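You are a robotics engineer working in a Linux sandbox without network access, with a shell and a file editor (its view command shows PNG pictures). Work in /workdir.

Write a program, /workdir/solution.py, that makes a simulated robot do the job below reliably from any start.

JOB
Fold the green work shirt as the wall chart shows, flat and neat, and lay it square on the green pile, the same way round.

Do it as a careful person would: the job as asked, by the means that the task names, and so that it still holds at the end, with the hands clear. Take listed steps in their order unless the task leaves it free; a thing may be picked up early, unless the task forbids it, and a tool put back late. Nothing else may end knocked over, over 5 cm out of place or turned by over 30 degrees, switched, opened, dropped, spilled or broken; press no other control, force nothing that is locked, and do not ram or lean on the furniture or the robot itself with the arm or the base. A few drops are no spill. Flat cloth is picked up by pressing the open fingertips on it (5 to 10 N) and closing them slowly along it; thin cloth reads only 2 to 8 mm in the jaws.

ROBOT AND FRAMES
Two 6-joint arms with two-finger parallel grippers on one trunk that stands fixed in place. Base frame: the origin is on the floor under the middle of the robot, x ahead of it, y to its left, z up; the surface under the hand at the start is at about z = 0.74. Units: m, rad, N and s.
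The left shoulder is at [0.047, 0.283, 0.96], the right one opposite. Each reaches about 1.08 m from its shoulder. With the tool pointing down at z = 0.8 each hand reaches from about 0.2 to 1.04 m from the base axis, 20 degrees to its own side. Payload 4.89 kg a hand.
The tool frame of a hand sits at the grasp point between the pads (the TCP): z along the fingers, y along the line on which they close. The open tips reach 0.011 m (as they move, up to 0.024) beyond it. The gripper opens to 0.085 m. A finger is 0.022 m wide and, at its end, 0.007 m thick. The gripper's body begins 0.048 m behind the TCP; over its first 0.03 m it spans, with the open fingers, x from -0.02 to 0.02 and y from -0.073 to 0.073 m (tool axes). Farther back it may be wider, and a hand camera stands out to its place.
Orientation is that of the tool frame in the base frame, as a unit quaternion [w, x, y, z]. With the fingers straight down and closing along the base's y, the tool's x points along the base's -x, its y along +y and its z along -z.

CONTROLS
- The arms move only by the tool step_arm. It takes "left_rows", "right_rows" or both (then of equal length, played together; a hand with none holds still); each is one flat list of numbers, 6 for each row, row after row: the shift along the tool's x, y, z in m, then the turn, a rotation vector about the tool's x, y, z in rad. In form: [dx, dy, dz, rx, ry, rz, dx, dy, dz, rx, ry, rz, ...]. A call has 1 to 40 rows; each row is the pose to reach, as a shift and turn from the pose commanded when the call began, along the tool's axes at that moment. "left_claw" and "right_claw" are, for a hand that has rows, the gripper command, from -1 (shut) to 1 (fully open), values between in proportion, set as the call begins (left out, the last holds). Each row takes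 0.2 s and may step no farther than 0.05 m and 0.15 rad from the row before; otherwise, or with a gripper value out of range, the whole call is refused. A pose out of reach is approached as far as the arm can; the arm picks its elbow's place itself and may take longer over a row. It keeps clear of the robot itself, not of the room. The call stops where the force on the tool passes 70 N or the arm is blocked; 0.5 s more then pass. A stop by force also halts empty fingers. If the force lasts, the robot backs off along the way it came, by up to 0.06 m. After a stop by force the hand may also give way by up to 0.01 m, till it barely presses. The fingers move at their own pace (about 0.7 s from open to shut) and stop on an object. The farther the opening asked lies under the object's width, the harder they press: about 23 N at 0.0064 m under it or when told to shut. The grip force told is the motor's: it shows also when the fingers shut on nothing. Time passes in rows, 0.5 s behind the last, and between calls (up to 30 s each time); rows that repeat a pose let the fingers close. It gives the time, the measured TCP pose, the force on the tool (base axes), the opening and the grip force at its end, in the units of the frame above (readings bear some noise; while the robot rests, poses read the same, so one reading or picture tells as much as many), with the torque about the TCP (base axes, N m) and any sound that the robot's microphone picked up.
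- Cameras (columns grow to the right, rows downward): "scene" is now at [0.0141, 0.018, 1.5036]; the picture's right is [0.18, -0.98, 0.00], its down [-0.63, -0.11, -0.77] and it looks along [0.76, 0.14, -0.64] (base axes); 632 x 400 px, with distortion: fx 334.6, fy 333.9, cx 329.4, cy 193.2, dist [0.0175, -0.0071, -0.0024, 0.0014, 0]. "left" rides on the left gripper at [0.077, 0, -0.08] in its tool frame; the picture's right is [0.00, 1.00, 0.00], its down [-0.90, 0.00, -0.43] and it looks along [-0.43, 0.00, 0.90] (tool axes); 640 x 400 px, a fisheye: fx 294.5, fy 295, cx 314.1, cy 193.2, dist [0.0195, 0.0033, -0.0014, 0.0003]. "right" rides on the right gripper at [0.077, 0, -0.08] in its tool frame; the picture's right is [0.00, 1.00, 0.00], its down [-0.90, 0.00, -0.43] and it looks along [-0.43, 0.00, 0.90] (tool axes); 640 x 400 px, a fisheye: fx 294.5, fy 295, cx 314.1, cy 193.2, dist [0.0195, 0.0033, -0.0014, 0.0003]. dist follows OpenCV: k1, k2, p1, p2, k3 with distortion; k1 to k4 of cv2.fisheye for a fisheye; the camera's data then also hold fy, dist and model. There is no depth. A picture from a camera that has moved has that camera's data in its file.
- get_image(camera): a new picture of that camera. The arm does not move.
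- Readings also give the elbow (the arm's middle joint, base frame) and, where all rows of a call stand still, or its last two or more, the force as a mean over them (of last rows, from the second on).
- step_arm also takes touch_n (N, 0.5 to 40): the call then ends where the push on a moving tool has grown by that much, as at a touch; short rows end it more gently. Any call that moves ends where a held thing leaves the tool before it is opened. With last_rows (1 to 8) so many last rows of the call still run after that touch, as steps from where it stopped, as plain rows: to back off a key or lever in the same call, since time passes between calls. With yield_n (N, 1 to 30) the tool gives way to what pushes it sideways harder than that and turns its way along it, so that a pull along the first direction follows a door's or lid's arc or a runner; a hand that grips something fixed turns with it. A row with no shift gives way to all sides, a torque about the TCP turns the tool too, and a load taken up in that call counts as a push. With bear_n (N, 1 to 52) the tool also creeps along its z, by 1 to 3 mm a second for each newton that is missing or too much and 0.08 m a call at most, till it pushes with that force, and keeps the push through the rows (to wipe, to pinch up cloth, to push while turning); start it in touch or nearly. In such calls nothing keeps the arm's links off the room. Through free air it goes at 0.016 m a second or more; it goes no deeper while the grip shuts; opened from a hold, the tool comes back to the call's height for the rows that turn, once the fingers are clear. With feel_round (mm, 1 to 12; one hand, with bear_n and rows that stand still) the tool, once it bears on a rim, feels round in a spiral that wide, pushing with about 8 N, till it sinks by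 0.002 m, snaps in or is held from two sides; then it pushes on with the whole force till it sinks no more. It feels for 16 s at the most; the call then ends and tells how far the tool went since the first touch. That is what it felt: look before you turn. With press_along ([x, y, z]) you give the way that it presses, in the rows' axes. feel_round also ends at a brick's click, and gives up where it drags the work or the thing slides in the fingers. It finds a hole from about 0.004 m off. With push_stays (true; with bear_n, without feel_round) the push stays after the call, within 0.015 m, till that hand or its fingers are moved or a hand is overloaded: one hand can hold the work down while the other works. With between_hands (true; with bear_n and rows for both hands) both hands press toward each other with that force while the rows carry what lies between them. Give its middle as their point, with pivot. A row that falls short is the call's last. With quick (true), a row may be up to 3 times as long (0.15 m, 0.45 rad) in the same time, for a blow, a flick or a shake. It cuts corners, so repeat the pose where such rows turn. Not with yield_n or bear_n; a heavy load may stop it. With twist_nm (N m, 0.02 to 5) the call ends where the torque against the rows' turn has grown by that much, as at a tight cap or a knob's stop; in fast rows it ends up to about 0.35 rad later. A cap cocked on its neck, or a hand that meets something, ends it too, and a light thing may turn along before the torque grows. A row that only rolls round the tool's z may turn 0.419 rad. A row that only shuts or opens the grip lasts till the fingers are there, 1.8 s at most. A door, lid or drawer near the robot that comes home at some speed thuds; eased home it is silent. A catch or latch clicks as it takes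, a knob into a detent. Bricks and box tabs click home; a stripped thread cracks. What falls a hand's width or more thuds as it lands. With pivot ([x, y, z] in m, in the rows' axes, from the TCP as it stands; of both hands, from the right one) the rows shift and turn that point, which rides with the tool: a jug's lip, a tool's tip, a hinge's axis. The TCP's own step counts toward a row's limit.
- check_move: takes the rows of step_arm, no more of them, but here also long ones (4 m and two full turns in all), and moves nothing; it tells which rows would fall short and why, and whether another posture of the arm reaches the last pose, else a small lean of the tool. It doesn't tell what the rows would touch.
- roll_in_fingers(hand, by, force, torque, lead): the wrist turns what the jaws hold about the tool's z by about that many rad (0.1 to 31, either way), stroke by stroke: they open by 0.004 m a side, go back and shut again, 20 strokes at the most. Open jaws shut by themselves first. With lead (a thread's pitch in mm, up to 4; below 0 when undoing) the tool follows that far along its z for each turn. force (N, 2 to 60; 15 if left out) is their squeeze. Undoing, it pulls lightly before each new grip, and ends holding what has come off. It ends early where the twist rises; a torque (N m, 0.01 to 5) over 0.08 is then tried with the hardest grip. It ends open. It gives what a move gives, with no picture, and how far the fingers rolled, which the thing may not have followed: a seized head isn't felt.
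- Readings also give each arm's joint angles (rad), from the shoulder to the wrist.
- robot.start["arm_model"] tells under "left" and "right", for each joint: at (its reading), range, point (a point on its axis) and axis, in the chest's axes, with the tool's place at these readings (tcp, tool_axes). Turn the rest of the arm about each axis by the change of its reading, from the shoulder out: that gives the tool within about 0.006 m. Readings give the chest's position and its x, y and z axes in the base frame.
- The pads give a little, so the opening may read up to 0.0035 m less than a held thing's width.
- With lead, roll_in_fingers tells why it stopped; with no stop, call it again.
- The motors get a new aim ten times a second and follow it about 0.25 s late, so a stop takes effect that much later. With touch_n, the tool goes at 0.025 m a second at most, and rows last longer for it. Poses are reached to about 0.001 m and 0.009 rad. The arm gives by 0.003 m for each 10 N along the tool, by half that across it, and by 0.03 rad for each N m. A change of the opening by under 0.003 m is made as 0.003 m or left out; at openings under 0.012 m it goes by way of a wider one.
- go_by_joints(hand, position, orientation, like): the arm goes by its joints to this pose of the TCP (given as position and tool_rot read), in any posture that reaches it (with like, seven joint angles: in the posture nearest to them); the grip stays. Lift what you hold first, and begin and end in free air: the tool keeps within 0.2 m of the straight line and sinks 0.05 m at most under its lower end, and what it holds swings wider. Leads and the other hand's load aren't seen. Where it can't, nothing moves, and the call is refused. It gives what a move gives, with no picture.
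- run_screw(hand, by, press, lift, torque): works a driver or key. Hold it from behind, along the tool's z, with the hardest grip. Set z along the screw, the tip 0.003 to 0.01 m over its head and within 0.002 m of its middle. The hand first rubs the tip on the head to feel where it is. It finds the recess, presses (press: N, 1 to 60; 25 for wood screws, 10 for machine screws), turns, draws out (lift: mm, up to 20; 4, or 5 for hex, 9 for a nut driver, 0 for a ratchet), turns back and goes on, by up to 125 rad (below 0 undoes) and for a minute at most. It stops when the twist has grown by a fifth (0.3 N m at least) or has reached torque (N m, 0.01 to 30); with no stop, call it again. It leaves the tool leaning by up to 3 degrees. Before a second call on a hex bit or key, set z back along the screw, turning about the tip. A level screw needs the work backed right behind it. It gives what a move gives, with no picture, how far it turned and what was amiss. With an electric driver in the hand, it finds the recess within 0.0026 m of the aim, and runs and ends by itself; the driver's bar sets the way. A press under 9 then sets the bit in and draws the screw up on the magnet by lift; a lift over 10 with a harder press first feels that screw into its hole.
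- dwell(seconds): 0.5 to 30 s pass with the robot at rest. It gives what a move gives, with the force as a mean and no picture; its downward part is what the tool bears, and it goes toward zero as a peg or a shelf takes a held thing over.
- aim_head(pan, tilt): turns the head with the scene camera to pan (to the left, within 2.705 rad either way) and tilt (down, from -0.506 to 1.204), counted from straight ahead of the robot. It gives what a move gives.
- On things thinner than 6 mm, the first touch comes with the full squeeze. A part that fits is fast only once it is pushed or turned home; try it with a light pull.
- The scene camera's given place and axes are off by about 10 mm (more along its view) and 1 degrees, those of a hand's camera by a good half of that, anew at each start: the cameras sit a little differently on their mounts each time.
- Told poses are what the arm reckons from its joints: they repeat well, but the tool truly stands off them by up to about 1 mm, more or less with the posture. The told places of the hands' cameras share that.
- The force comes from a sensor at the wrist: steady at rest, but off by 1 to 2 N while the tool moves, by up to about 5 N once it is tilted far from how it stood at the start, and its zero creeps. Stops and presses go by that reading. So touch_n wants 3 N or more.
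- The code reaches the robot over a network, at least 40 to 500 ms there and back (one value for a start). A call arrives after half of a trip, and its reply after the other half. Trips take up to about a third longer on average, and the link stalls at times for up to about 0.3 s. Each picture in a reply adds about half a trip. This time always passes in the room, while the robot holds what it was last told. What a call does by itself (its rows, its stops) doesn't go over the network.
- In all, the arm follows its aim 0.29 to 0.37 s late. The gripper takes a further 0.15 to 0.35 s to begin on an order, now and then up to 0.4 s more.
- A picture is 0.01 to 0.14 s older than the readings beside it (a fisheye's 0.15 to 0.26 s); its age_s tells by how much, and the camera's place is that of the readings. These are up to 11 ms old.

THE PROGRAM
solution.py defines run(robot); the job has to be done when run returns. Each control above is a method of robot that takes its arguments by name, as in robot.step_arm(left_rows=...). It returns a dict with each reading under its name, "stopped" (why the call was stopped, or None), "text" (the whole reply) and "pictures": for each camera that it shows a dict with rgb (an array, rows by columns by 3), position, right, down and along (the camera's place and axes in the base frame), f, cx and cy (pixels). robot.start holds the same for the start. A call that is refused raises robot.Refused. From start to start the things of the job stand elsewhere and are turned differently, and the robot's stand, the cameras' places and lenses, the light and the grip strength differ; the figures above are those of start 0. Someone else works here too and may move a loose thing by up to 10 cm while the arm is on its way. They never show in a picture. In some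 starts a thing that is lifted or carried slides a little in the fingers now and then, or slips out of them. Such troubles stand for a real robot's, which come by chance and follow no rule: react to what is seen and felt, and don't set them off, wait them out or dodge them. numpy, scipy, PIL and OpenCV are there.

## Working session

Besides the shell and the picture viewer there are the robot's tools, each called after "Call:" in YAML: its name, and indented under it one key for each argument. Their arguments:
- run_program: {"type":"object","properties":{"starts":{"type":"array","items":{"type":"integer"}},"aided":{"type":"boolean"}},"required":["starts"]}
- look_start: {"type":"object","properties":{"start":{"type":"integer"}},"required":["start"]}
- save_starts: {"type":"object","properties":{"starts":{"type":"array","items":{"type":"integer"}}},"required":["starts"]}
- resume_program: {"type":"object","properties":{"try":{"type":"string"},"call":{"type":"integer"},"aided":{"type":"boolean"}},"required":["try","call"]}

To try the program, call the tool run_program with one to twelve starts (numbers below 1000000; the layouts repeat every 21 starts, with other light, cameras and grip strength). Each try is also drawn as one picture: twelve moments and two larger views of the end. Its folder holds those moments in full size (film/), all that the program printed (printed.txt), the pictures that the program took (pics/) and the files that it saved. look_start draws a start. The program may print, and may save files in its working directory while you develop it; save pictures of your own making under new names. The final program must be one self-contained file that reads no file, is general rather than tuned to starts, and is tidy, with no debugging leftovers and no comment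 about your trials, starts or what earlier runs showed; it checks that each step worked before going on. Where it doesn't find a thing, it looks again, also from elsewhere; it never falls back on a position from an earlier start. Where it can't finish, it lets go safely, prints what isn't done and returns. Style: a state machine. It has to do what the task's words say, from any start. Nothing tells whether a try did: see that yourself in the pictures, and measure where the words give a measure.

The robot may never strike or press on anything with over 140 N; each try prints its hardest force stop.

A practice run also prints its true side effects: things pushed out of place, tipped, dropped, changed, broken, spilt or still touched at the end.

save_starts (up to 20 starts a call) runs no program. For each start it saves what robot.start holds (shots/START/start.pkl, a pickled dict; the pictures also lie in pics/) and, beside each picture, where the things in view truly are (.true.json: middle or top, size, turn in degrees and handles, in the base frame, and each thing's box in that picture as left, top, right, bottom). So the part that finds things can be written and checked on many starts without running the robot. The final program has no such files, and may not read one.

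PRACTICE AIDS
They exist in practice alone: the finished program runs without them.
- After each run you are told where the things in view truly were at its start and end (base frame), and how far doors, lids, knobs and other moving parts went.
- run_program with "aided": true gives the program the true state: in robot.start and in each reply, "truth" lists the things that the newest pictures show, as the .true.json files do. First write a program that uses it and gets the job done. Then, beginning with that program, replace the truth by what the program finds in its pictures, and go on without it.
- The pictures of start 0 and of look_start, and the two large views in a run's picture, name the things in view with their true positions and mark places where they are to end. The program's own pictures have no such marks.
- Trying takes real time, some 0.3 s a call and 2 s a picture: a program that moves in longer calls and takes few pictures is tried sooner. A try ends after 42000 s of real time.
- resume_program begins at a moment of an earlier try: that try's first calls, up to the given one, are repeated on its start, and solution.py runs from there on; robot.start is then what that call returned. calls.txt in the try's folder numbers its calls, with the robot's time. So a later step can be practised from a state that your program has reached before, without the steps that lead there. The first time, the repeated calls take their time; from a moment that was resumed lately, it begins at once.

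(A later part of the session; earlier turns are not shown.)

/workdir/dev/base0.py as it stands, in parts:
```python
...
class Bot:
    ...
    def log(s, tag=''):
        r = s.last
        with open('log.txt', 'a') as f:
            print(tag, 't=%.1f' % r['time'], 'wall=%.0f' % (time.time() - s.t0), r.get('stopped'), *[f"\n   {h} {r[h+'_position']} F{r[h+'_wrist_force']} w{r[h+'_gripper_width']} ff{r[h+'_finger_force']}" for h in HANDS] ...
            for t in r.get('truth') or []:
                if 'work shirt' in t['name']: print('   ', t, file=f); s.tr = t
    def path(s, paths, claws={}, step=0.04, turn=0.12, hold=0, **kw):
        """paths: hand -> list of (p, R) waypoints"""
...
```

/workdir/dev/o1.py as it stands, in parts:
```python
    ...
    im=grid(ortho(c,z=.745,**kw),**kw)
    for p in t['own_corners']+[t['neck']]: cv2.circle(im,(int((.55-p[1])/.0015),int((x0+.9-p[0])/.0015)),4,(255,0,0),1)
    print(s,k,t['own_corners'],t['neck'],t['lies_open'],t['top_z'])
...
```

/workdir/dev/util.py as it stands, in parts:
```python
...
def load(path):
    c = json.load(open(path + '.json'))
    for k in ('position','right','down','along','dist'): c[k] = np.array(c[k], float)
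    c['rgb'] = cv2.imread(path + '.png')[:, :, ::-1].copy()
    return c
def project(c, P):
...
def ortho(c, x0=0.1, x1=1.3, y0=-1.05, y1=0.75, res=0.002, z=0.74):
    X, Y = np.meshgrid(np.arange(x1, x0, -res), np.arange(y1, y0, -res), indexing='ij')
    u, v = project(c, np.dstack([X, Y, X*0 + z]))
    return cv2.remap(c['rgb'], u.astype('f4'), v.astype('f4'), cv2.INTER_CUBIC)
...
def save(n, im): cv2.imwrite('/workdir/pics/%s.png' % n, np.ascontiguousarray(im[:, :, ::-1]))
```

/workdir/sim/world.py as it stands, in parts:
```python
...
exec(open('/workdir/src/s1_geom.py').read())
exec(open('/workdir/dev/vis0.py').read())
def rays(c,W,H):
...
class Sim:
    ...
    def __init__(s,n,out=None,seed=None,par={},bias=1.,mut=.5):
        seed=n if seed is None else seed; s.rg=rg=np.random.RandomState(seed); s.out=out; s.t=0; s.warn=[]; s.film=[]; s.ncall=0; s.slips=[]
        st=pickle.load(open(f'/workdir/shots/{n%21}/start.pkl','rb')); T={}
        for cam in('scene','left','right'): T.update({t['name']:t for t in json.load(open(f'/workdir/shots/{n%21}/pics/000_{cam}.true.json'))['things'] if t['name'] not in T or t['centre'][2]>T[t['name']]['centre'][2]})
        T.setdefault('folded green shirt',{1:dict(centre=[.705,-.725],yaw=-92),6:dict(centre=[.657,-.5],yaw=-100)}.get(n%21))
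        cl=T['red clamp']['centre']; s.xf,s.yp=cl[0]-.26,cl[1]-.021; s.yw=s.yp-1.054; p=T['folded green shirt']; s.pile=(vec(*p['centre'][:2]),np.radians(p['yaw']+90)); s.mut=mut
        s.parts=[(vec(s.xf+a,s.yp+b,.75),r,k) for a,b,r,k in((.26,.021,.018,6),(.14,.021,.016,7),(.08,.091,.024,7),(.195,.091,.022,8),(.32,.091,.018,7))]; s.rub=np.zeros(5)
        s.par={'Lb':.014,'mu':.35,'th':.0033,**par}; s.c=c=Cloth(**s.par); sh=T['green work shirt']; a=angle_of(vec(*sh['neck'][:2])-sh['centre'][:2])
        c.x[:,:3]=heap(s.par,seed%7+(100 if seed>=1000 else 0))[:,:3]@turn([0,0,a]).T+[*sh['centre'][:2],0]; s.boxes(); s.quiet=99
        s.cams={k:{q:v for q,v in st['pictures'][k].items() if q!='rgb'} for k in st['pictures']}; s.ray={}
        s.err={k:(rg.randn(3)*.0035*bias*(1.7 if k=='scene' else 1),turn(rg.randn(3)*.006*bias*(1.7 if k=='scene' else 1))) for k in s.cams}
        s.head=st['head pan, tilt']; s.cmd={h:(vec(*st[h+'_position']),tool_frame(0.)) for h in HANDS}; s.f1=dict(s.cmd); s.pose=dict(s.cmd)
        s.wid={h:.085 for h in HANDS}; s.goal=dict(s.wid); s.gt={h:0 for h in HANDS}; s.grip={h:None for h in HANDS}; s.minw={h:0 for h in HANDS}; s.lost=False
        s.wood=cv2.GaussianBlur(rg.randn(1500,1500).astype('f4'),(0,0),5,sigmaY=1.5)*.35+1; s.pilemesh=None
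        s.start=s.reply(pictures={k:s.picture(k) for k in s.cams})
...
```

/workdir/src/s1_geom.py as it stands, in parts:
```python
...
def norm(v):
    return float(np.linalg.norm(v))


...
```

View /workdir/pics/b.png

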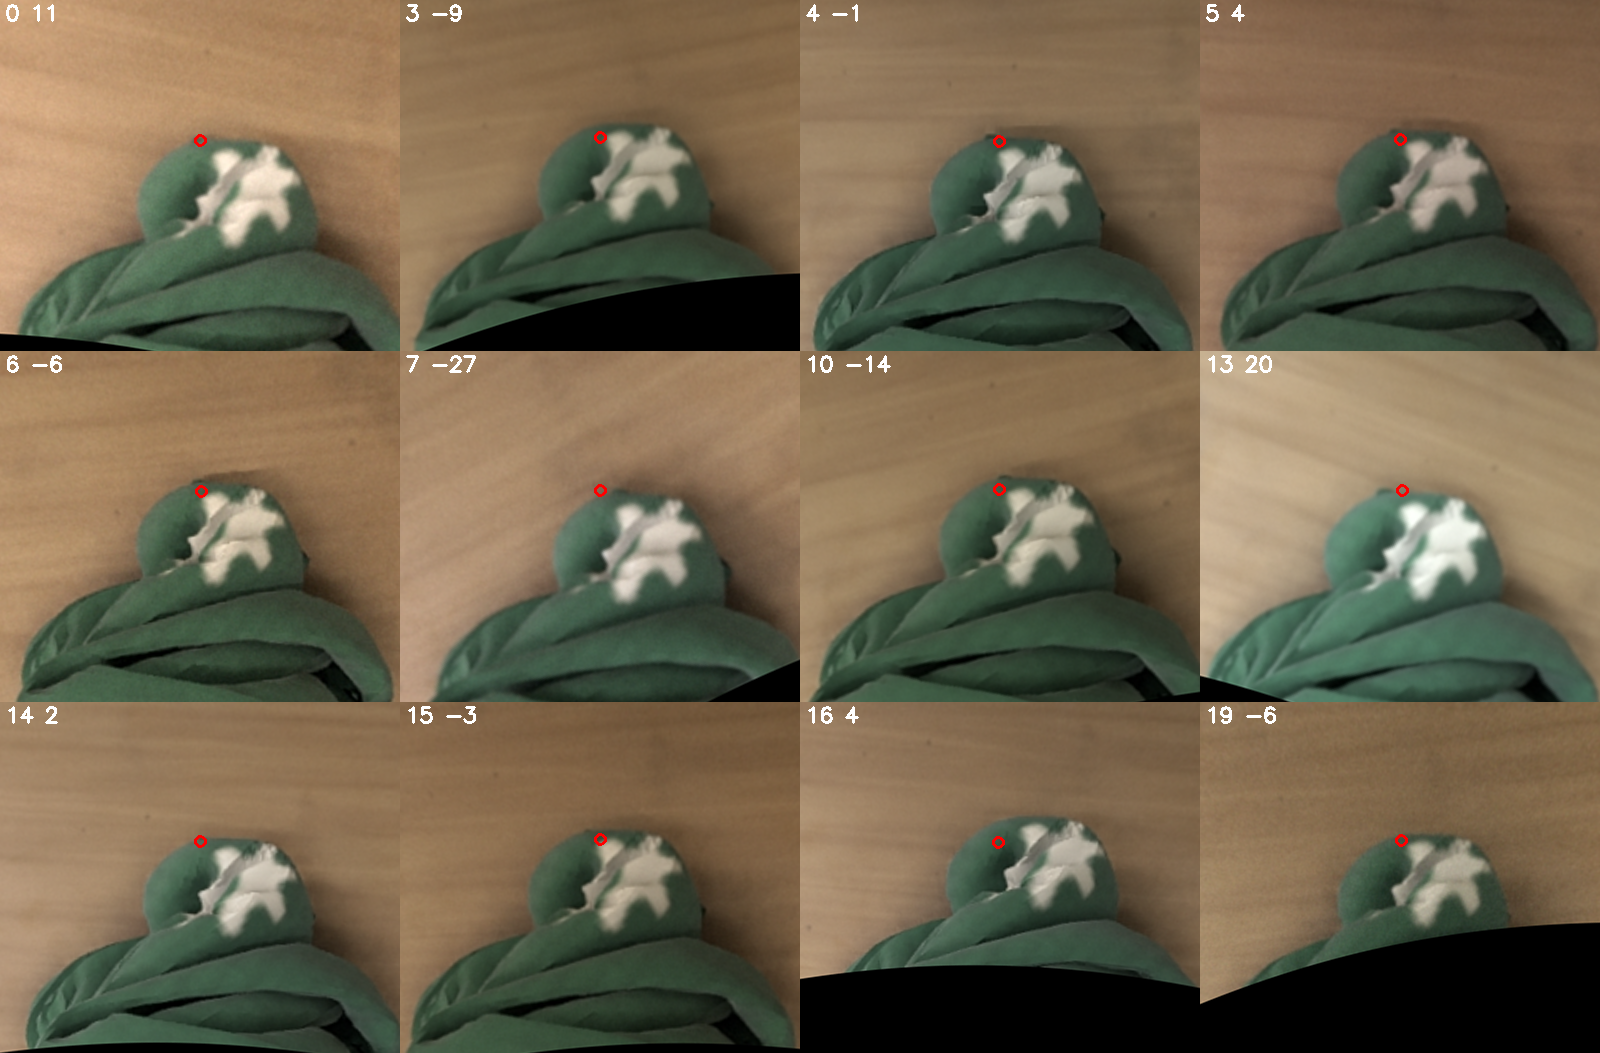

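```bash
cd /workdir; python - <<'E'
import sys,glob,json; sys.path.insert(0,'/workdir/dev')
from util import *
ims=[]
for n in range(21):
  for cam in ('scene','left','right'):
    c=load(f'shots/{n}/pics/000_{cam}'); T=[t for t in json.load(open(f'shots/{n}/pics/000_{cam}.true.json'))['things'] if t['name']=='green work shirt']
    if not T: continue
    t=T[0]; ce=np.array(t['centre'][:2]); ne=np.array(t['neck'][:2]); e=(ne-ce)/np.linalg.norm(ne-ce); w=np.array([-e[1],e[0]])
    q=np.array(t['own_corners'][0]); u,v=project(c,q)
    if not(20<u<620 and 15<v<385): continue
    U,V=np.meshgrid(np.arange(-.13,-.34,-.0007),np.arange(.15,-.13,-.0007),indexing='ij'); P=ne+U[...,None]*e+V[...,None]*w
    u,v=project(c,np.dstack([P,U*0+.743])); im=cv2.remap(c['rgb'],u.astype('f4'),v.astype('f4'),cv2.INTER_CUBIC)
    px=lambda p:(int((.15-(p[:2]-ne)@w)/.0007),int((-.13-(p[:2]-ne)@e)/.0007))
    for j,p in enumerate(t['own_corners']): cv2.circle(im,px(np.array(p)),3,(255,0,0) if j==0 else (255,255,0),1)
    cv2.putText(im,'%d %s'%(n,cam),(5,20),0,.6,(255,255,255),2); ims.append((np.linalg.norm(c['position']-q),im))
    if cam=='scene': print(n,'neck',ne,'corner',q[:2],'Lspan %.2f'%np.hypot(q[0]-.06,q[1]-.42),'Rspan %.2f'%np.hypot(ne[0]-.06,ne[1]+.42),'ang %.0f'%np.degrees(np.arctan2(e[1],e[0])))
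ims=[i for d,i in sorted(ims,key=lambda x:x[0])][:12]
save('b',np.vstack([np.hstack(ims[i:i+4]) for i in (0,4,8)]))
E
```

```text
0 neck [0.844 0.06 ] corner [0.564 0.043] Lspan 0.63 Rspan 0.92 ang 11
1 neck [ 0.853 -0.333] corner [ 0.576 -0.284] Lspan 0.87 Rspan 0.80 ang -3
2 neck [ 0.795 -0.38 ] corner [ 0.534 -0.275] Lspan 0.84 Rspan 0.74 ang -15
3 neck [ 0.837 -0.061] corner [0.567 0.018] Lspan 0.65 Rspan 0.86 ang -9
4 neck [0.755 0.082] corner [0.477 0.123] Lspan 0.51 Rspan 0.86 ang -1
5 neck [0.712 0.054] corner [0.432 0.072] Lspan 0.51 Rspan 0.81 ang 4
6 neck [ 0.782 -0.019] corner [0.508 0.044] Lspan 0.58 Rspan 0.83 ang -6
7 neck [ 0.716 -0.001] corner [0.484 0.157] Lspan 0.50 Rspan 0.78 ang -27
8 neck [ 0.593 -0.033] corner [0.361 0.126] Lspan 0.42 Rspan 0.66 ang -27
9 neck [ 0.944 -0.259] corner [ 0.67  -0.324] Lspan 0.96 Rspan 0.90 ang 20
10 neck [0.691 0.023] corner [0.429 0.125] Lspan 0.47 Rspan 0.77 ang -14
11 neck [ 0.902 -0.213] corner [ 0.623 -0.189] Lspan 0.83 Rspan 0.87 ang 2
12 neck [ 0.769 -0.272] corner [ 0.502 -0.183] Lspan 0.75 Rspan 0.72 ang -11
13 neck [0.814 0.081] corner [0.54  0.018] Lspan 0.63 Rspan 0.91 ang 20
14 neck [ 0.788 -0.073] corner [ 0.508 -0.049] Lspan 0.65 Rspan 0.81 ang 2
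15 neck [ 0.81  -0.046] corner [0.533 0.003] Lspan 0.63 Rspan 0.84 ang -3
16 neck [ 0.85  -0.092] corner [ 0.57  -0.077] Lspan 0.71 Rspan 0.86 ang 4
17 neck [0.712 0.063] corner [0.431 0.058] Lspan 0.52 Rspan 0.81 ang 8
18 neck [ 0.853 -0.004] corner [0.591 0.096] Lspan 0.62 Rspan 0.90 ang -14
19 neck [ 0.862 -0.113] corner [ 0.589 -0.048] Lspan 0.71 Rspan 0.86 ang -6
20 neck [ 0.72  -0.058] corner [0.483 0.094] Lspan 0.53 Rspan 0.75 ang -26
```

View /workdir/pics/b.png

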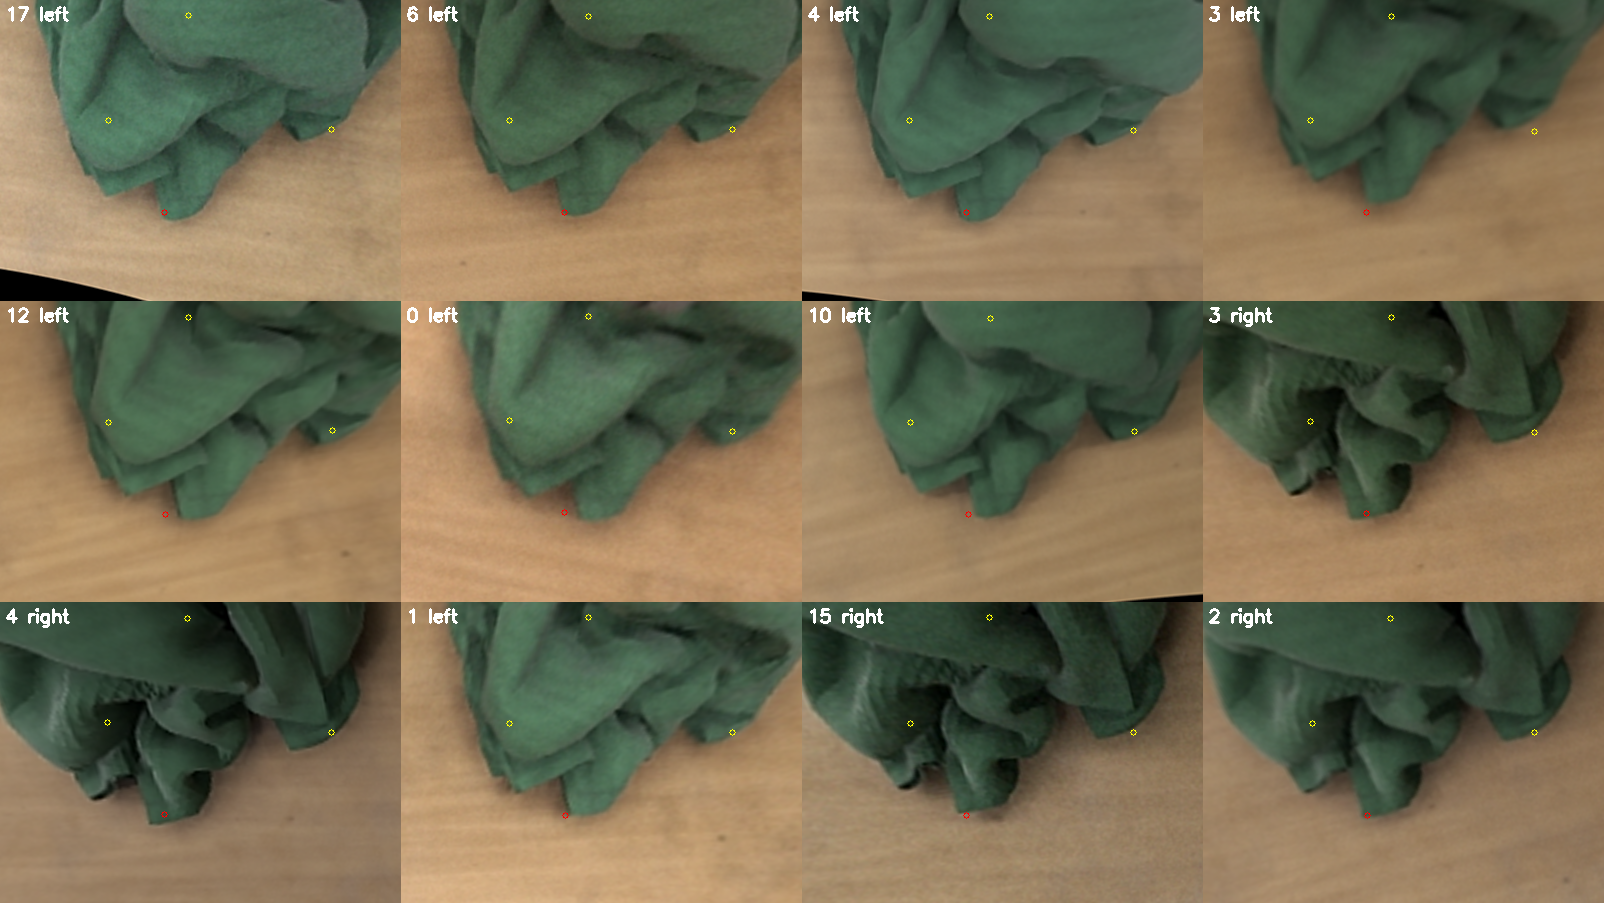

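```bash
cd /workdir; python - <<'E'
import re,ast,numpy as np
np.set_printoptions(precision=3,suppress=True,linewidth=200)
for n in (3,6,7,14,15,16,19):
    L=open(f'runs/005_start{n}/log.txt').read().split('\n')
    for i,l in enumerate(L):
        if l.split(' ')[0] in('hem','spread','sleeves','look','lay') and i+3<len(L) and L[i+3].strip().startswith('{'):
            t=ast.literal_eval(L[i+3].strip()); P=[np.array(ast.literal_eval(re.search(r'\[.*?\]',L[i+k]).group(0))) for k in(1,2)]; Fs=[re.search(r'F\[.*?\]',L[i+k]).group(0) for k in(1,2)]
            C=np.array(t['own_corners']); N=np.array(t['neck'])
            print(n,l[:16],'hands %.3f hem %.3f neck-hem %.3f sleeves %.3f'%(np.linalg.norm(P[0]-P[1]),np.linalg.norm(C[0]-C[1]),np.linalg.norm(N-(C[0]+C[1])/2),np.linalg.norm(C[2]-C[3])),'c0-L',C[0]-P[0],'c1-R',C[1]-P[1],Fs[0],Fs[1],t['lies_open'])
E
```

```text
3 spread t=25.3 wa hands 0.529 hem 0.464 neck-hem 0.491 sleeves 0.163 c0-L [-0.028 -0.354 -0.438] c1-R [-0.013 -0.016 -0.014] F[0.4, -0.5, -1.1] F[0.5, 0.8, -0.6] 0.14
3 spread t=25.3 wa hands 0.529 hem 0.464 neck-hem 0.491 sleeves 0.164 c0-L [-0.028 -0.354 -0.438] c1-R [-0.013 -0.016 -0.014] F[0.4, -0.5, -1.1] F[0.5, 0.8, -0.6] 0.14
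3 lay t=29.9 wall= hands 0.531 hem 0.436 neck-hem 0.479 sleeves 0.220 c0-L [-0.41  -0.376 -0.053] c1-R [-0.013 -0.016 -0.014] F[-0.2, -0.5, 0.7] F[-0.2, -0.2, 0.0] 0.59
3 look t=33.9 wall hands 0.618 hem 0.435 neck-hem 0.484 sleeves 0.220 c0-L [-0.11  -0.21  -0.452] c1-R [-0.013 -0.016 -0.014] F[0.1, -0.3, 0.3] F[-0.3, 0.0, 0.2] 0.6
3 hem t=44.5 wall= hands 0.463 hem 0.479 neck-hem 0.644 sleeves 0.452 c0-L [-0.005  0.01  -0.018] c1-R [-0.008 -0.006 -0.017] F[-1.4, -2.9, -0.5] F[-0.4, 1.1, -1.1] 0.11
3 hem t=44.5 wall= hands 0.463 hem 0.479 neck-hem 0.644 sleeves 0.487 c0-L [-0.005  0.01  -0.018] c1-R [-0.007 -0.006 -0.017] F[-1.4, -2.9, -0.5] F[-0.4, 1.1, -1.1] 0.11
3 lay t=50.3 wall= hands 0.469 hem 0.491 neck-hem 0.602 sleeves 0.443 c0-L [-0.013  0.013 -0.012] c1-R [-0.014 -0.009 -0.014] F[-0.8, -2.8, 0.7] F[0.4, 2.2, 0.9] 0.8
3 look t=54.9 wall hands 0.366 hem 0.430 neck-hem 0.608 sleeves 0.443 c0-L [ 0.389  0.092 -0.53 ] c1-R [ 0.45   0.02  -0.484] F[0.9, 0.1, 0.1] F[0.4, 0.2, -0.1] 0.81
3 sleeves t=68.5 w hands 0.717 hem 0.150 neck-hem 0.345 sleeves 0.338 c0-L [ 0.066  0.196 -0.389] c1-R [ 0.103  1.021 -0.486] F[0.6, -0.4, -0.7] F[-0.1, -0.2, 0.4] 0.17
6 spread t=23.7 wa hands 0.526 hem 0.412 neck-hem 0.530 sleeves 0.156 c0-L [-0.03  -0.376 -0.417] c1-R [-0.006 -0.03  -0.044] F[0.1, -1.0, -0.5] F[0.1, 1.3, -1.0] 0.13
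6 spread t=23.7 wa hands 0.526 hem 0.411 neck-hem 0.530 sleeves 0.171 c0-L [-0.028 -0.377 -0.416] c1-R [-0.006 -0.03  -0.044] F[0.1, -1.0, -0.5] F[0.1, 1.3, -1.0] 0.13
6 lay t=28.0 wall= hands 0.532 hem 0.403 neck-hem 0.528 sleeves 0.202 c0-L [-0.377 -0.406 -0.058] c1-R [-0.005 -0.03  -0.044] F[-0.2, -0.8, -0.1] F[-0.5, 1.0, -0.1] 0.56
6 look t=31.7 wall hands 0.621 hem 0.404 neck-hem 0.528 sleeves 0.204 c0-L [-0.076 -0.242 -0.457] c1-R [-0.005 -0.031 -0.043] F[0.3, 0.8, -0.1] F[-0.3, 0.2, -0.4] 0.57
6 hem t=44.2 wall= hands 0.463 hem 0.485 neck-hem 0.597 sleeves 0.457 c0-L [-0.     0.007 -0.027] c1-R [ 0.011 -0.015 -0.049] F[0.7, -7.4, -1.4] F[-0.3, 5.9, -0.4] 0.09
6 hem t=44.2 wall= hands 0.463 hem 0.486 neck-hem 0.597 sleeves 0.472 c0-L [-0.     0.007 -0.027] c1-R [ 0.012 -0.015 -0.05 ] F[0.7, -7.4, -1.4] F[-0.3, 5.9, -0.4] 0.1
6 lay t=49.7 wall= hands 0.476 hem 0.520 neck-hem 0.523 sleeves 0.422 c0-L [-0.013  0.012 -0.021] c1-R [-0.008 -0.032 -0.039] F[0.3, -11.6, 0.3] F[-0.4, 11.6, 0.0] 0.7
6 look t=55.4 wall hands 0.346 hem 0.289 neck-hem 0.519 sleeves 0.423 c0-L [ 0.357 -0.1   -0.537] c1-R [ 0.397 -0.045 -0.484] F[0.1, 0.1, 0.3] F[-0.2, -0.1, -0.4] 0.66
6 sleeves t=68.1 w hands 0.651 hem 0.142 neck-hem 0.245 sleeves 0.551 c0-L [-0.004 -0.589 -0.578] c1-R [ 0.061  0.008 -0.461] F[-0.3, 0.1, 0.0] F[-0.2, -0.1, -1.0] 0.08
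7 spread t=26.0 wa hands 0.525 hem 0.414 neck-hem 0.466 sleeves 0.148 c0-L [-0.027 -0.376 -0.421] c1-R [-0.01  -0.024 -0.043] F[0.3, -1.2, -1.1] F[-0.1, 0.8, -0.8] 0.13
7 spread t=26.0 wa hands 0.525 hem 0.416 neck-hem 0.466 sleeves 0.151 c0-L [-0.024 -0.375 -0.423] c1-R [-0.01  -0.024 -0.043] F[0.3, -1.2, -1.1] F[-0.1, 0.8, -0.8] 0.13
7 lay t=30.8 wall= hands 0.533 hem 0.408 neck-hem 0.496 sleeves 0.201 c0-L [-0.387 -0.403 -0.057] c1-R [-0.01  -0.025 -0.042] F[-0.1, -1.0, -0.2] F[0.4, 0.7, 0.0] 0.56
7 look t=35.1 wall hands 0.619 hem 0.408 neck-hem 0.496 sleeves 0.203 c0-L [-0.088 -0.238 -0.457] c1-R [-0.01  -0.025 -0.04 ] F[0.3, 0.1, -0.4] F[0.4, 0.8, -0.4] 0.58
7 hem t=42.9 wall= hands 0.463 hem 0.481 neck-hem 0.610 sleeves 0.513 c0-L [-0.003  0.011 -0.02 ] c1-R [ 0.008 -0.006 -0.048] F[0.9, -4.2, -0.8] F[3.9, 2.9, -0.7] 0.1
7 hem t=42.9 wall= hands 0.463 hem 0.481 neck-hem 0.611 sleeves 0.509 c0-L [-0.003  0.011 -0.02 ] c1-R [ 0.008 -0.006 -0.048] F[0.9, -4.2, -0.8] F[3.9, 2.9, -0.7] 0.11
7 lay t=48.5 wall= hands 0.474 hem 0.510 neck-hem 0.575 sleeves 0.422 c0-L [-0.012  0.011 -0.017] c1-R [-0.004 -0.024 -0.036] F[0.1, -7.8, 0.1] F[1.7, 7.5, -0.7] 0.76
7 look t=54.9 wall hands 0.378 hem 0.428 neck-hem 0.578 sleeves 0.422 c0-L [ 0.404  0.136 -0.537] c1-R [ 0.491  0.07  -0.494] F[-0.2, 0.1, -0.7] F[0.3, -0.3, -0.1] 0.78
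7 sleeves t=63.6 w hands 0.717 hem 0.114 neck-hem 0.442 sleeves 0.099 c0-L [-0.01  -0.156 -0.674] c1-R [ 0.093  0.511 -0.673] F[0.6, -0.2, -0.4] F[0.3, -0.1, -0.3] 0.23
14 spread t=27.4 wa hands 0.530 hem 0.452 neck-hem 0.490 sleeves 0.144 c0-L [-0.041 -0.364 -0.432] c1-R [-0.003 -0.02  -0.02 ] F[0.6, -1.2, -0.7] F[0.1, 0.7, -0.3] 0.13
14 spread t=27.4 wa hands 0.530 hem 0.453 neck-hem 0.490 sleeves 0.166 c0-L [-0.032 -0.363 -0.433] c1-R [-0.003 -0.02  -0.02 ] F[0.6, -1.2, -0.7] F[0.1, 0.7, -0.3] 0.13
14 lay t=32.6 wall= hands 0.532 hem 0.444 neck-hem 0.480 sleeves 0.204 c0-L [-0.411 -0.384 -0.045] c1-R [-0.003 -0.02  -0.019] F[-0.2, 0.1, 0.1] F[-0.5, 0.3, -0.2] 0.58
14 look t=37.3 wall hands 0.620 hem 0.444 neck-hem 0.480 sleeves 0.204 c0-L [-0.112 -0.218 -0.445] c1-R [-0.003 -0.02  -0.019] F[0.7, 0.8, 0.0] F[-0.4, 0.1, -0.3] 0.59
14 hem t=49.8 wall= hands 0.464 hem 0.487 neck-hem 0.659 sleeves 0.444 c0-L [-0.008  0.011 -0.016] c1-R [ 0.006 -0.012 -0.024] F[0.5, -2.1, -0.7] F[-0.7, 1.1, 0.0] 0.09
14 hem t=49.8 wall= hands 0.464 hem 0.487 neck-hem 0.658 sleeves 0.478 c0-L [-0.007  0.011 -0.016] c1-R [ 0.006 -0.012 -0.024] F[0.5, -2.1, -0.7] F[-0.7, 1.1, 0.0] 0.1
14 lay t=55.5 wall= hands 0.471 hem 0.502 neck-hem 0.627 sleeves 0.520 c0-L [-0.013  0.013 -0.009] c1-R [-0.003 -0.018 -0.021] F[0.0, -2.9, 0.5] F[-0.3, 3.1, 0.2] 0.85
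14 look t=61.7 wall hands 0.375 hem 0.455 neck-hem 0.640 sleeves 0.521 c0-L [ 0.406  0.065 -0.535] c1-R [ 0.52  -0.031 -0.5  ] F[0.3, 0.7, 0.0] F[0.0, 0.4, 0.0] 0.87
14 sleeves t=73.8 w hands 0.720 hem 0.220 neck-hem 0.299 sleeves 0.622 c0-L [ 0.008 -0.677 -0.669] c1-R [ 0.1   -0.084 -0.515] F[0.9, 0.3, -0.3] F[-0.1, 0.0, -1.3] 0.1
15 spread t=25.6 wa hands 0.528 hem 0.448 neck-hem 0.477 sleeves 0.148 c0-L [-0.03  -0.359 -0.427] c1-R [-0.012 -0.017 -0.018] F[0.7, -0.9, -1.4] F[-0.1, 1.2, -1.6] 0.14
15 spread t=25.6 wa hands 0.528 hem 0.447 neck-hem 0.476 sleeves 0.161 c0-L [-0.017 -0.358 -0.427] c1-R [-0.012 -0.016 -0.018] F[0.7, -0.9, -1.4] F[-0.1, 1.2, -1.6] 0.14
15 lay t=30.2 wall= hands 0.528 hem 0.420 neck-hem 0.504 sleeves 0.206 c0-L [-0.404 -0.389 -0.056] c1-R [-0.013 -0.016 -0.018] F[-0.3, -0.6, 0.4] F[-0.2, 0.6, -0.4] 0.59
15 look t=34.2 wall hands 0.619 hem 0.421 neck-hem 0.504 sleeves 0.207 c0-L [-0.102 -0.227 -0.454] c1-R [-0.013 -0.016 -0.018] F[0.0, -0.4, 0.1] F[-0.1, 0.8, -0.5] 0.6
15 hem t=44.0 wall= hands 0.466 hem 0.480 neck-hem 0.624 sleeves 0.479 c0-L [-0.003  0.009 -0.019] c1-R [-0.001 -0.005 -0.026] F[-0.8, -1.4, -0.8] F[-1.0, 0.9, -1.4] 0.09
15 hem t=44.0 wall= hands 0.466 hem 0.480 neck-hem 0.623 sleeves 0.529 c0-L [-0.003  0.009 -0.019] c1-R [-0.001 -0.005 -0.026] F[-0.8, -1.4, -0.8] F[-1.0, 0.9, -1.4] 0.11
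15 lay t=49.9 wall= hands 0.469 hem 0.492 neck-hem 0.578 sleeves 0.443 c0-L [-0.011  0.011 -0.015] c1-R [-0.011 -0.012 -0.023] F[-0.3, -1.6, 0.3] F[0.0, 2.6, -1.3] 0.81
15 look t=54.5 wall hands 0.370 hem 0.460 neck-hem 0.590 sleeves 0.443 c0-L [ 0.381  0.12  -0.523] c1-R [ 0.468  0.02  -0.492] F[0.6, -0.3, 0.0] F[0.3, -0.2, -0.3] 0.83
15 sleeves t=67.4 w hands 0.595 hem 0.218 neck-hem 0.272 sleeves 0.466 c0-L [-0.099 -0.529 -0.473] c1-R [ 0.096 -0.032 -0.489] F[-0.1, 0.0, 0.3] F[-0.1, 0.0, -2.2] 0.08
16 spread t=27.7 wa hands 0.528 hem 0.463 neck-hem 0.494 sleeves 0.137 c0-L [-0.024 -0.349 -0.438] c1-R [-0.012 -0.021 -0.018] F[0.1, -0.8, -0.8] F[1.0, 1.0, -0.5] 0.11
16 spread t=27.7 wa hands 0.528 hem 0.462 neck-hem 0.494 sleeves 0.153 c0-L [-0.029 -0.35  -0.437] c1-R [-0.012 -0.021 -0.018] F[0.1, -0.8, -0.8] F[1.0, 1.0, -0.5] 0.12
16 lay t=32.5 wall= hands 0.533 hem 0.445 neck-hem 0.509 sleeves 0.181 c0-L [-0.417 -0.372 -0.058] c1-R [-0.012 -0.021 -0.017] F[-0.5, -0.6, -0.5] F[-0.4, 0.2, 0.5] 0.57
16 look t=36.8 wall hands 0.620 hem 0.445 neck-hem 0.517 sleeves 0.182 c0-L [-0.117 -0.206 -0.457] c1-R [-0.013 -0.021 -0.017] F[-0.2, 0.2, -0.5] F[0.2, -0.1, 0.1] 0.58
16 hem t=46.5 wall= hands 0.468 hem 0.481 neck-hem 0.658 sleeves 0.401 c0-L [-0.     0.008 -0.023] c1-R [-0.01  -0.005 -0.019] F[1.4, -1.2, -2.4] F[1.0, 1.0, 0.9] 0.1
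16 hem t=46.5 wall= hands 0.468 hem 0.481 neck-hem 0.658 sleeves 0.415 c0-L [-0.     0.008 -0.023] c1-R [-0.009 -0.005 -0.019] F[1.4, -1.2, -2.4] F[1.0, 1.0, 0.9] 0.11
16 lay t=51.9 wall= hands 0.475 hem 0.497 neck-hem 0.588 sleeves 0.463 c0-L [-0.011  0.014 -0.019] c1-R [-0.017 -0.008 -0.011] F[0.0, -2.8, -0.3] F[0.6, 2.1, 1.1] 0.79
16 look t=55.9 wall hands 0.361 hem 0.450 neck-hem 0.602 sleeves 0.462 c0-L [ 0.404  0.075 -0.543] c1-R [ 0.395 -0.015 -0.483] F[-0.2, 0.1, 0.0] F[0.9, -0.3, -0.1] 0.79
16 sleeves t=64.2 w hands 0.706 hem 0.432 neck-hem 0.347 sleeves 0.703 c0-L [ 0.007 -0.201 -0.461] c1-R [ 0.025  0.073 -0.471] F[-0.2, -24.7, -0.5] F[0.2, 24.7, -1.0] 0.11
16 sleeves t=64.2 w hands 0.706 hem 0.429 neck-hem 0.348 sleeves 0.703 c0-L [ 0.013 -0.203 -0.461] c1-R [ 0.03   0.074 -0.471] F[-0.2, -24.7, -0.5] F[0.2, 24.7, -1.0] 0.11
16 lay t=66.4 wall= hands 0.741 hem 0.408 neck-hem 0.217 sleeves 0.602 c0-L [ 0.212  0.181 -0.477] c1-R [-0.177  1.016 -0.562] F[-0.2, -0.1, -0.9] F[0.4, -0.6, 0.2] 0.24
16 look t=70.0 wall hands 0.362 hem 0.427 neck-hem 0.064 sleeves 0.335 c0-L [ 0.113  0.259 -0.546] c1-R [-0.216  0.866 -0.507] F[0.4, -0.1, 0.0] F[0.1, -0.4, 0.0] 0.23
19 spread t=26.0 wa hands 0.528 hem 0.436 neck-hem 0.510 sleeves 0.136 c0-L [-0.017 -0.334 -0.441] c1-R [-0.02  0.   -0.05] F[-0.3, -1.0, -0.9] F[0.4, 0.9, -1.1] 0.13
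19 spread t=26.0 wa hands 0.528 hem 0.437 neck-hem 0.509 sleeves 0.154 c0-L [-0.012 -0.334 -0.441] c1-R [-0.02  0.   -0.05] F[-0.3, -1.0, -0.9] F[0.4, 0.9, -1.1] 0.13
19 lay t=30.5 wall= hands 0.530 hem 0.436 neck-hem 0.525 sleeves 0.174 c0-L [-0.419 -0.365 -0.056] c1-R [-0.025 -0.017 -0.038] F[-0.8, -0.6, 0.4] F[0.5, 0.9, 0.0] 0.6
19 look t=34.4 wall hands 0.620 hem 0.437 neck-hem 0.525 sleeves 0.178 c0-L [-0.12  -0.202 -0.455] c1-R [-0.025 -0.018 -0.037] F[0.1, -1.6, -0.3] F[0.8, 0.5, -0.5] 0.62
19 hem t=43.1 wall= hands 0.469 hem 0.457 neck-hem 0.650 sleeves 0.424 c0-L [ 0.002  0.004 -0.018] c1-R [-0.008  0.017 -0.045] F[0.1, -0.3, -2.4] F[-0.1, 3.5, -1.3] 0.13
19 hem t=43.1 wall= hands 0.469 hem 0.457 neck-hem 0.650 sleeves 0.471 c0-L [ 0.002  0.004 -0.018] c1-R [-0.008  0.017 -0.045] F[0.1, -0.3, -2.4] F[-0.1, 3.5, -1.3] 0.14
19 lay t=49.8 wall= hands 0.469 hem 0.469 neck-hem 0.581 sleeves 0.519 c0-L [-0.007  0.007 -0.016] c1-R [-0.025  0.008 -0.035] F[-0.8, -1.3, 0.1] F[0.6, 2.0, -0.2] 0.79
19 look t=56.6 wall hands 0.363 hem 0.441 neck-hem 0.580 sleeves 0.519 c0-L [ 0.382  0.091 -0.524] c1-R [ 0.386  0.01  -0.496] F[-0.3, -0.2, 0.2] F[0.3, 0.4, -0.4] 0.81
19 sleeves t=70.4 w hands 0.717 hem 0.450 neck-hem 0.372 sleeves 0.726 c0-L [-0.004 -0.168 -0.522] c1-R [-0.015  0.099 -0.513] F[0.3, -3.5, -0.8] F[0.6, 3.7, -1.0] 0.11
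19 sleeves t=70.4 w hands 0.717 hem 0.454 neck-hem 0.373 sleeves 0.726 c0-L [-0.012 -0.169 -0.522] c1-R [-0.021  0.094 -0.512] F[0.3, -3.5, -0.8] F[0.6, 3.7, -1.0] 0.11
19 lay t=75.7 wall= hands 0.726 hem 0.462 neck-hem 0.319 sleeves 0.733 c0-L [-0.368 -0.177 -0.15 ] c1-R [-0.363  0.087 -0.139] F[-0.6, -2.1, 2.1] F[-2.1, 6.7, 1.5] 0.6
19 look t=82.1 wall hands 0.365 hem 0.472 neck-hem 0.331 sleeves 0.658 c0-L [-0.047  0.091 -0.548] c1-R [ 0.045 -0.013 -0.506] F[-0.7, -0.1, 0.6] F[0.2, 0.8, -0.6] 0.64
```

```bash
cd /workdir; cat > dev/c1.py <<'E'
import sys,glob,json,time; sys.path.insert(0,'/workdir/dev')
from util import *
n=int(sys.argv[1]); ims=[]
for f in sorted(glob.glob(f'runs/005_start{n}/pics/*_left.png')+glob.glob(f'runs/005_start{n}/pics/*_right.png'))[:9]:
    c=load(f[:-4]); o=ortho(c,.2,1.2,-.8,1.,res=.002); g=np.log(o.astype('f4').mean(2)+8); h=cv2.GaussianBlur(g,(0,0),1.5)-cv2.GaussianBlur(g,(0,0),8)
    im=np.clip(128+h*2500,0,255).astype('u1'); im=cv2.cvtColor(im,cv2.COLOR_GRAY2RGB); cv2.putText(im,f[-13:],(5,25),0,.8,(255,0,0),2); ims.append(im if len(ims)!=5 else o)
ims=[ims[i] for i in(0,1,2,4,5,6)]
save('b',np.vstack([np.hstack(ims[i:i+2]) for i in (0,2,4)]))
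E
python dev/c1.py 15
```

```text
(no output)
```

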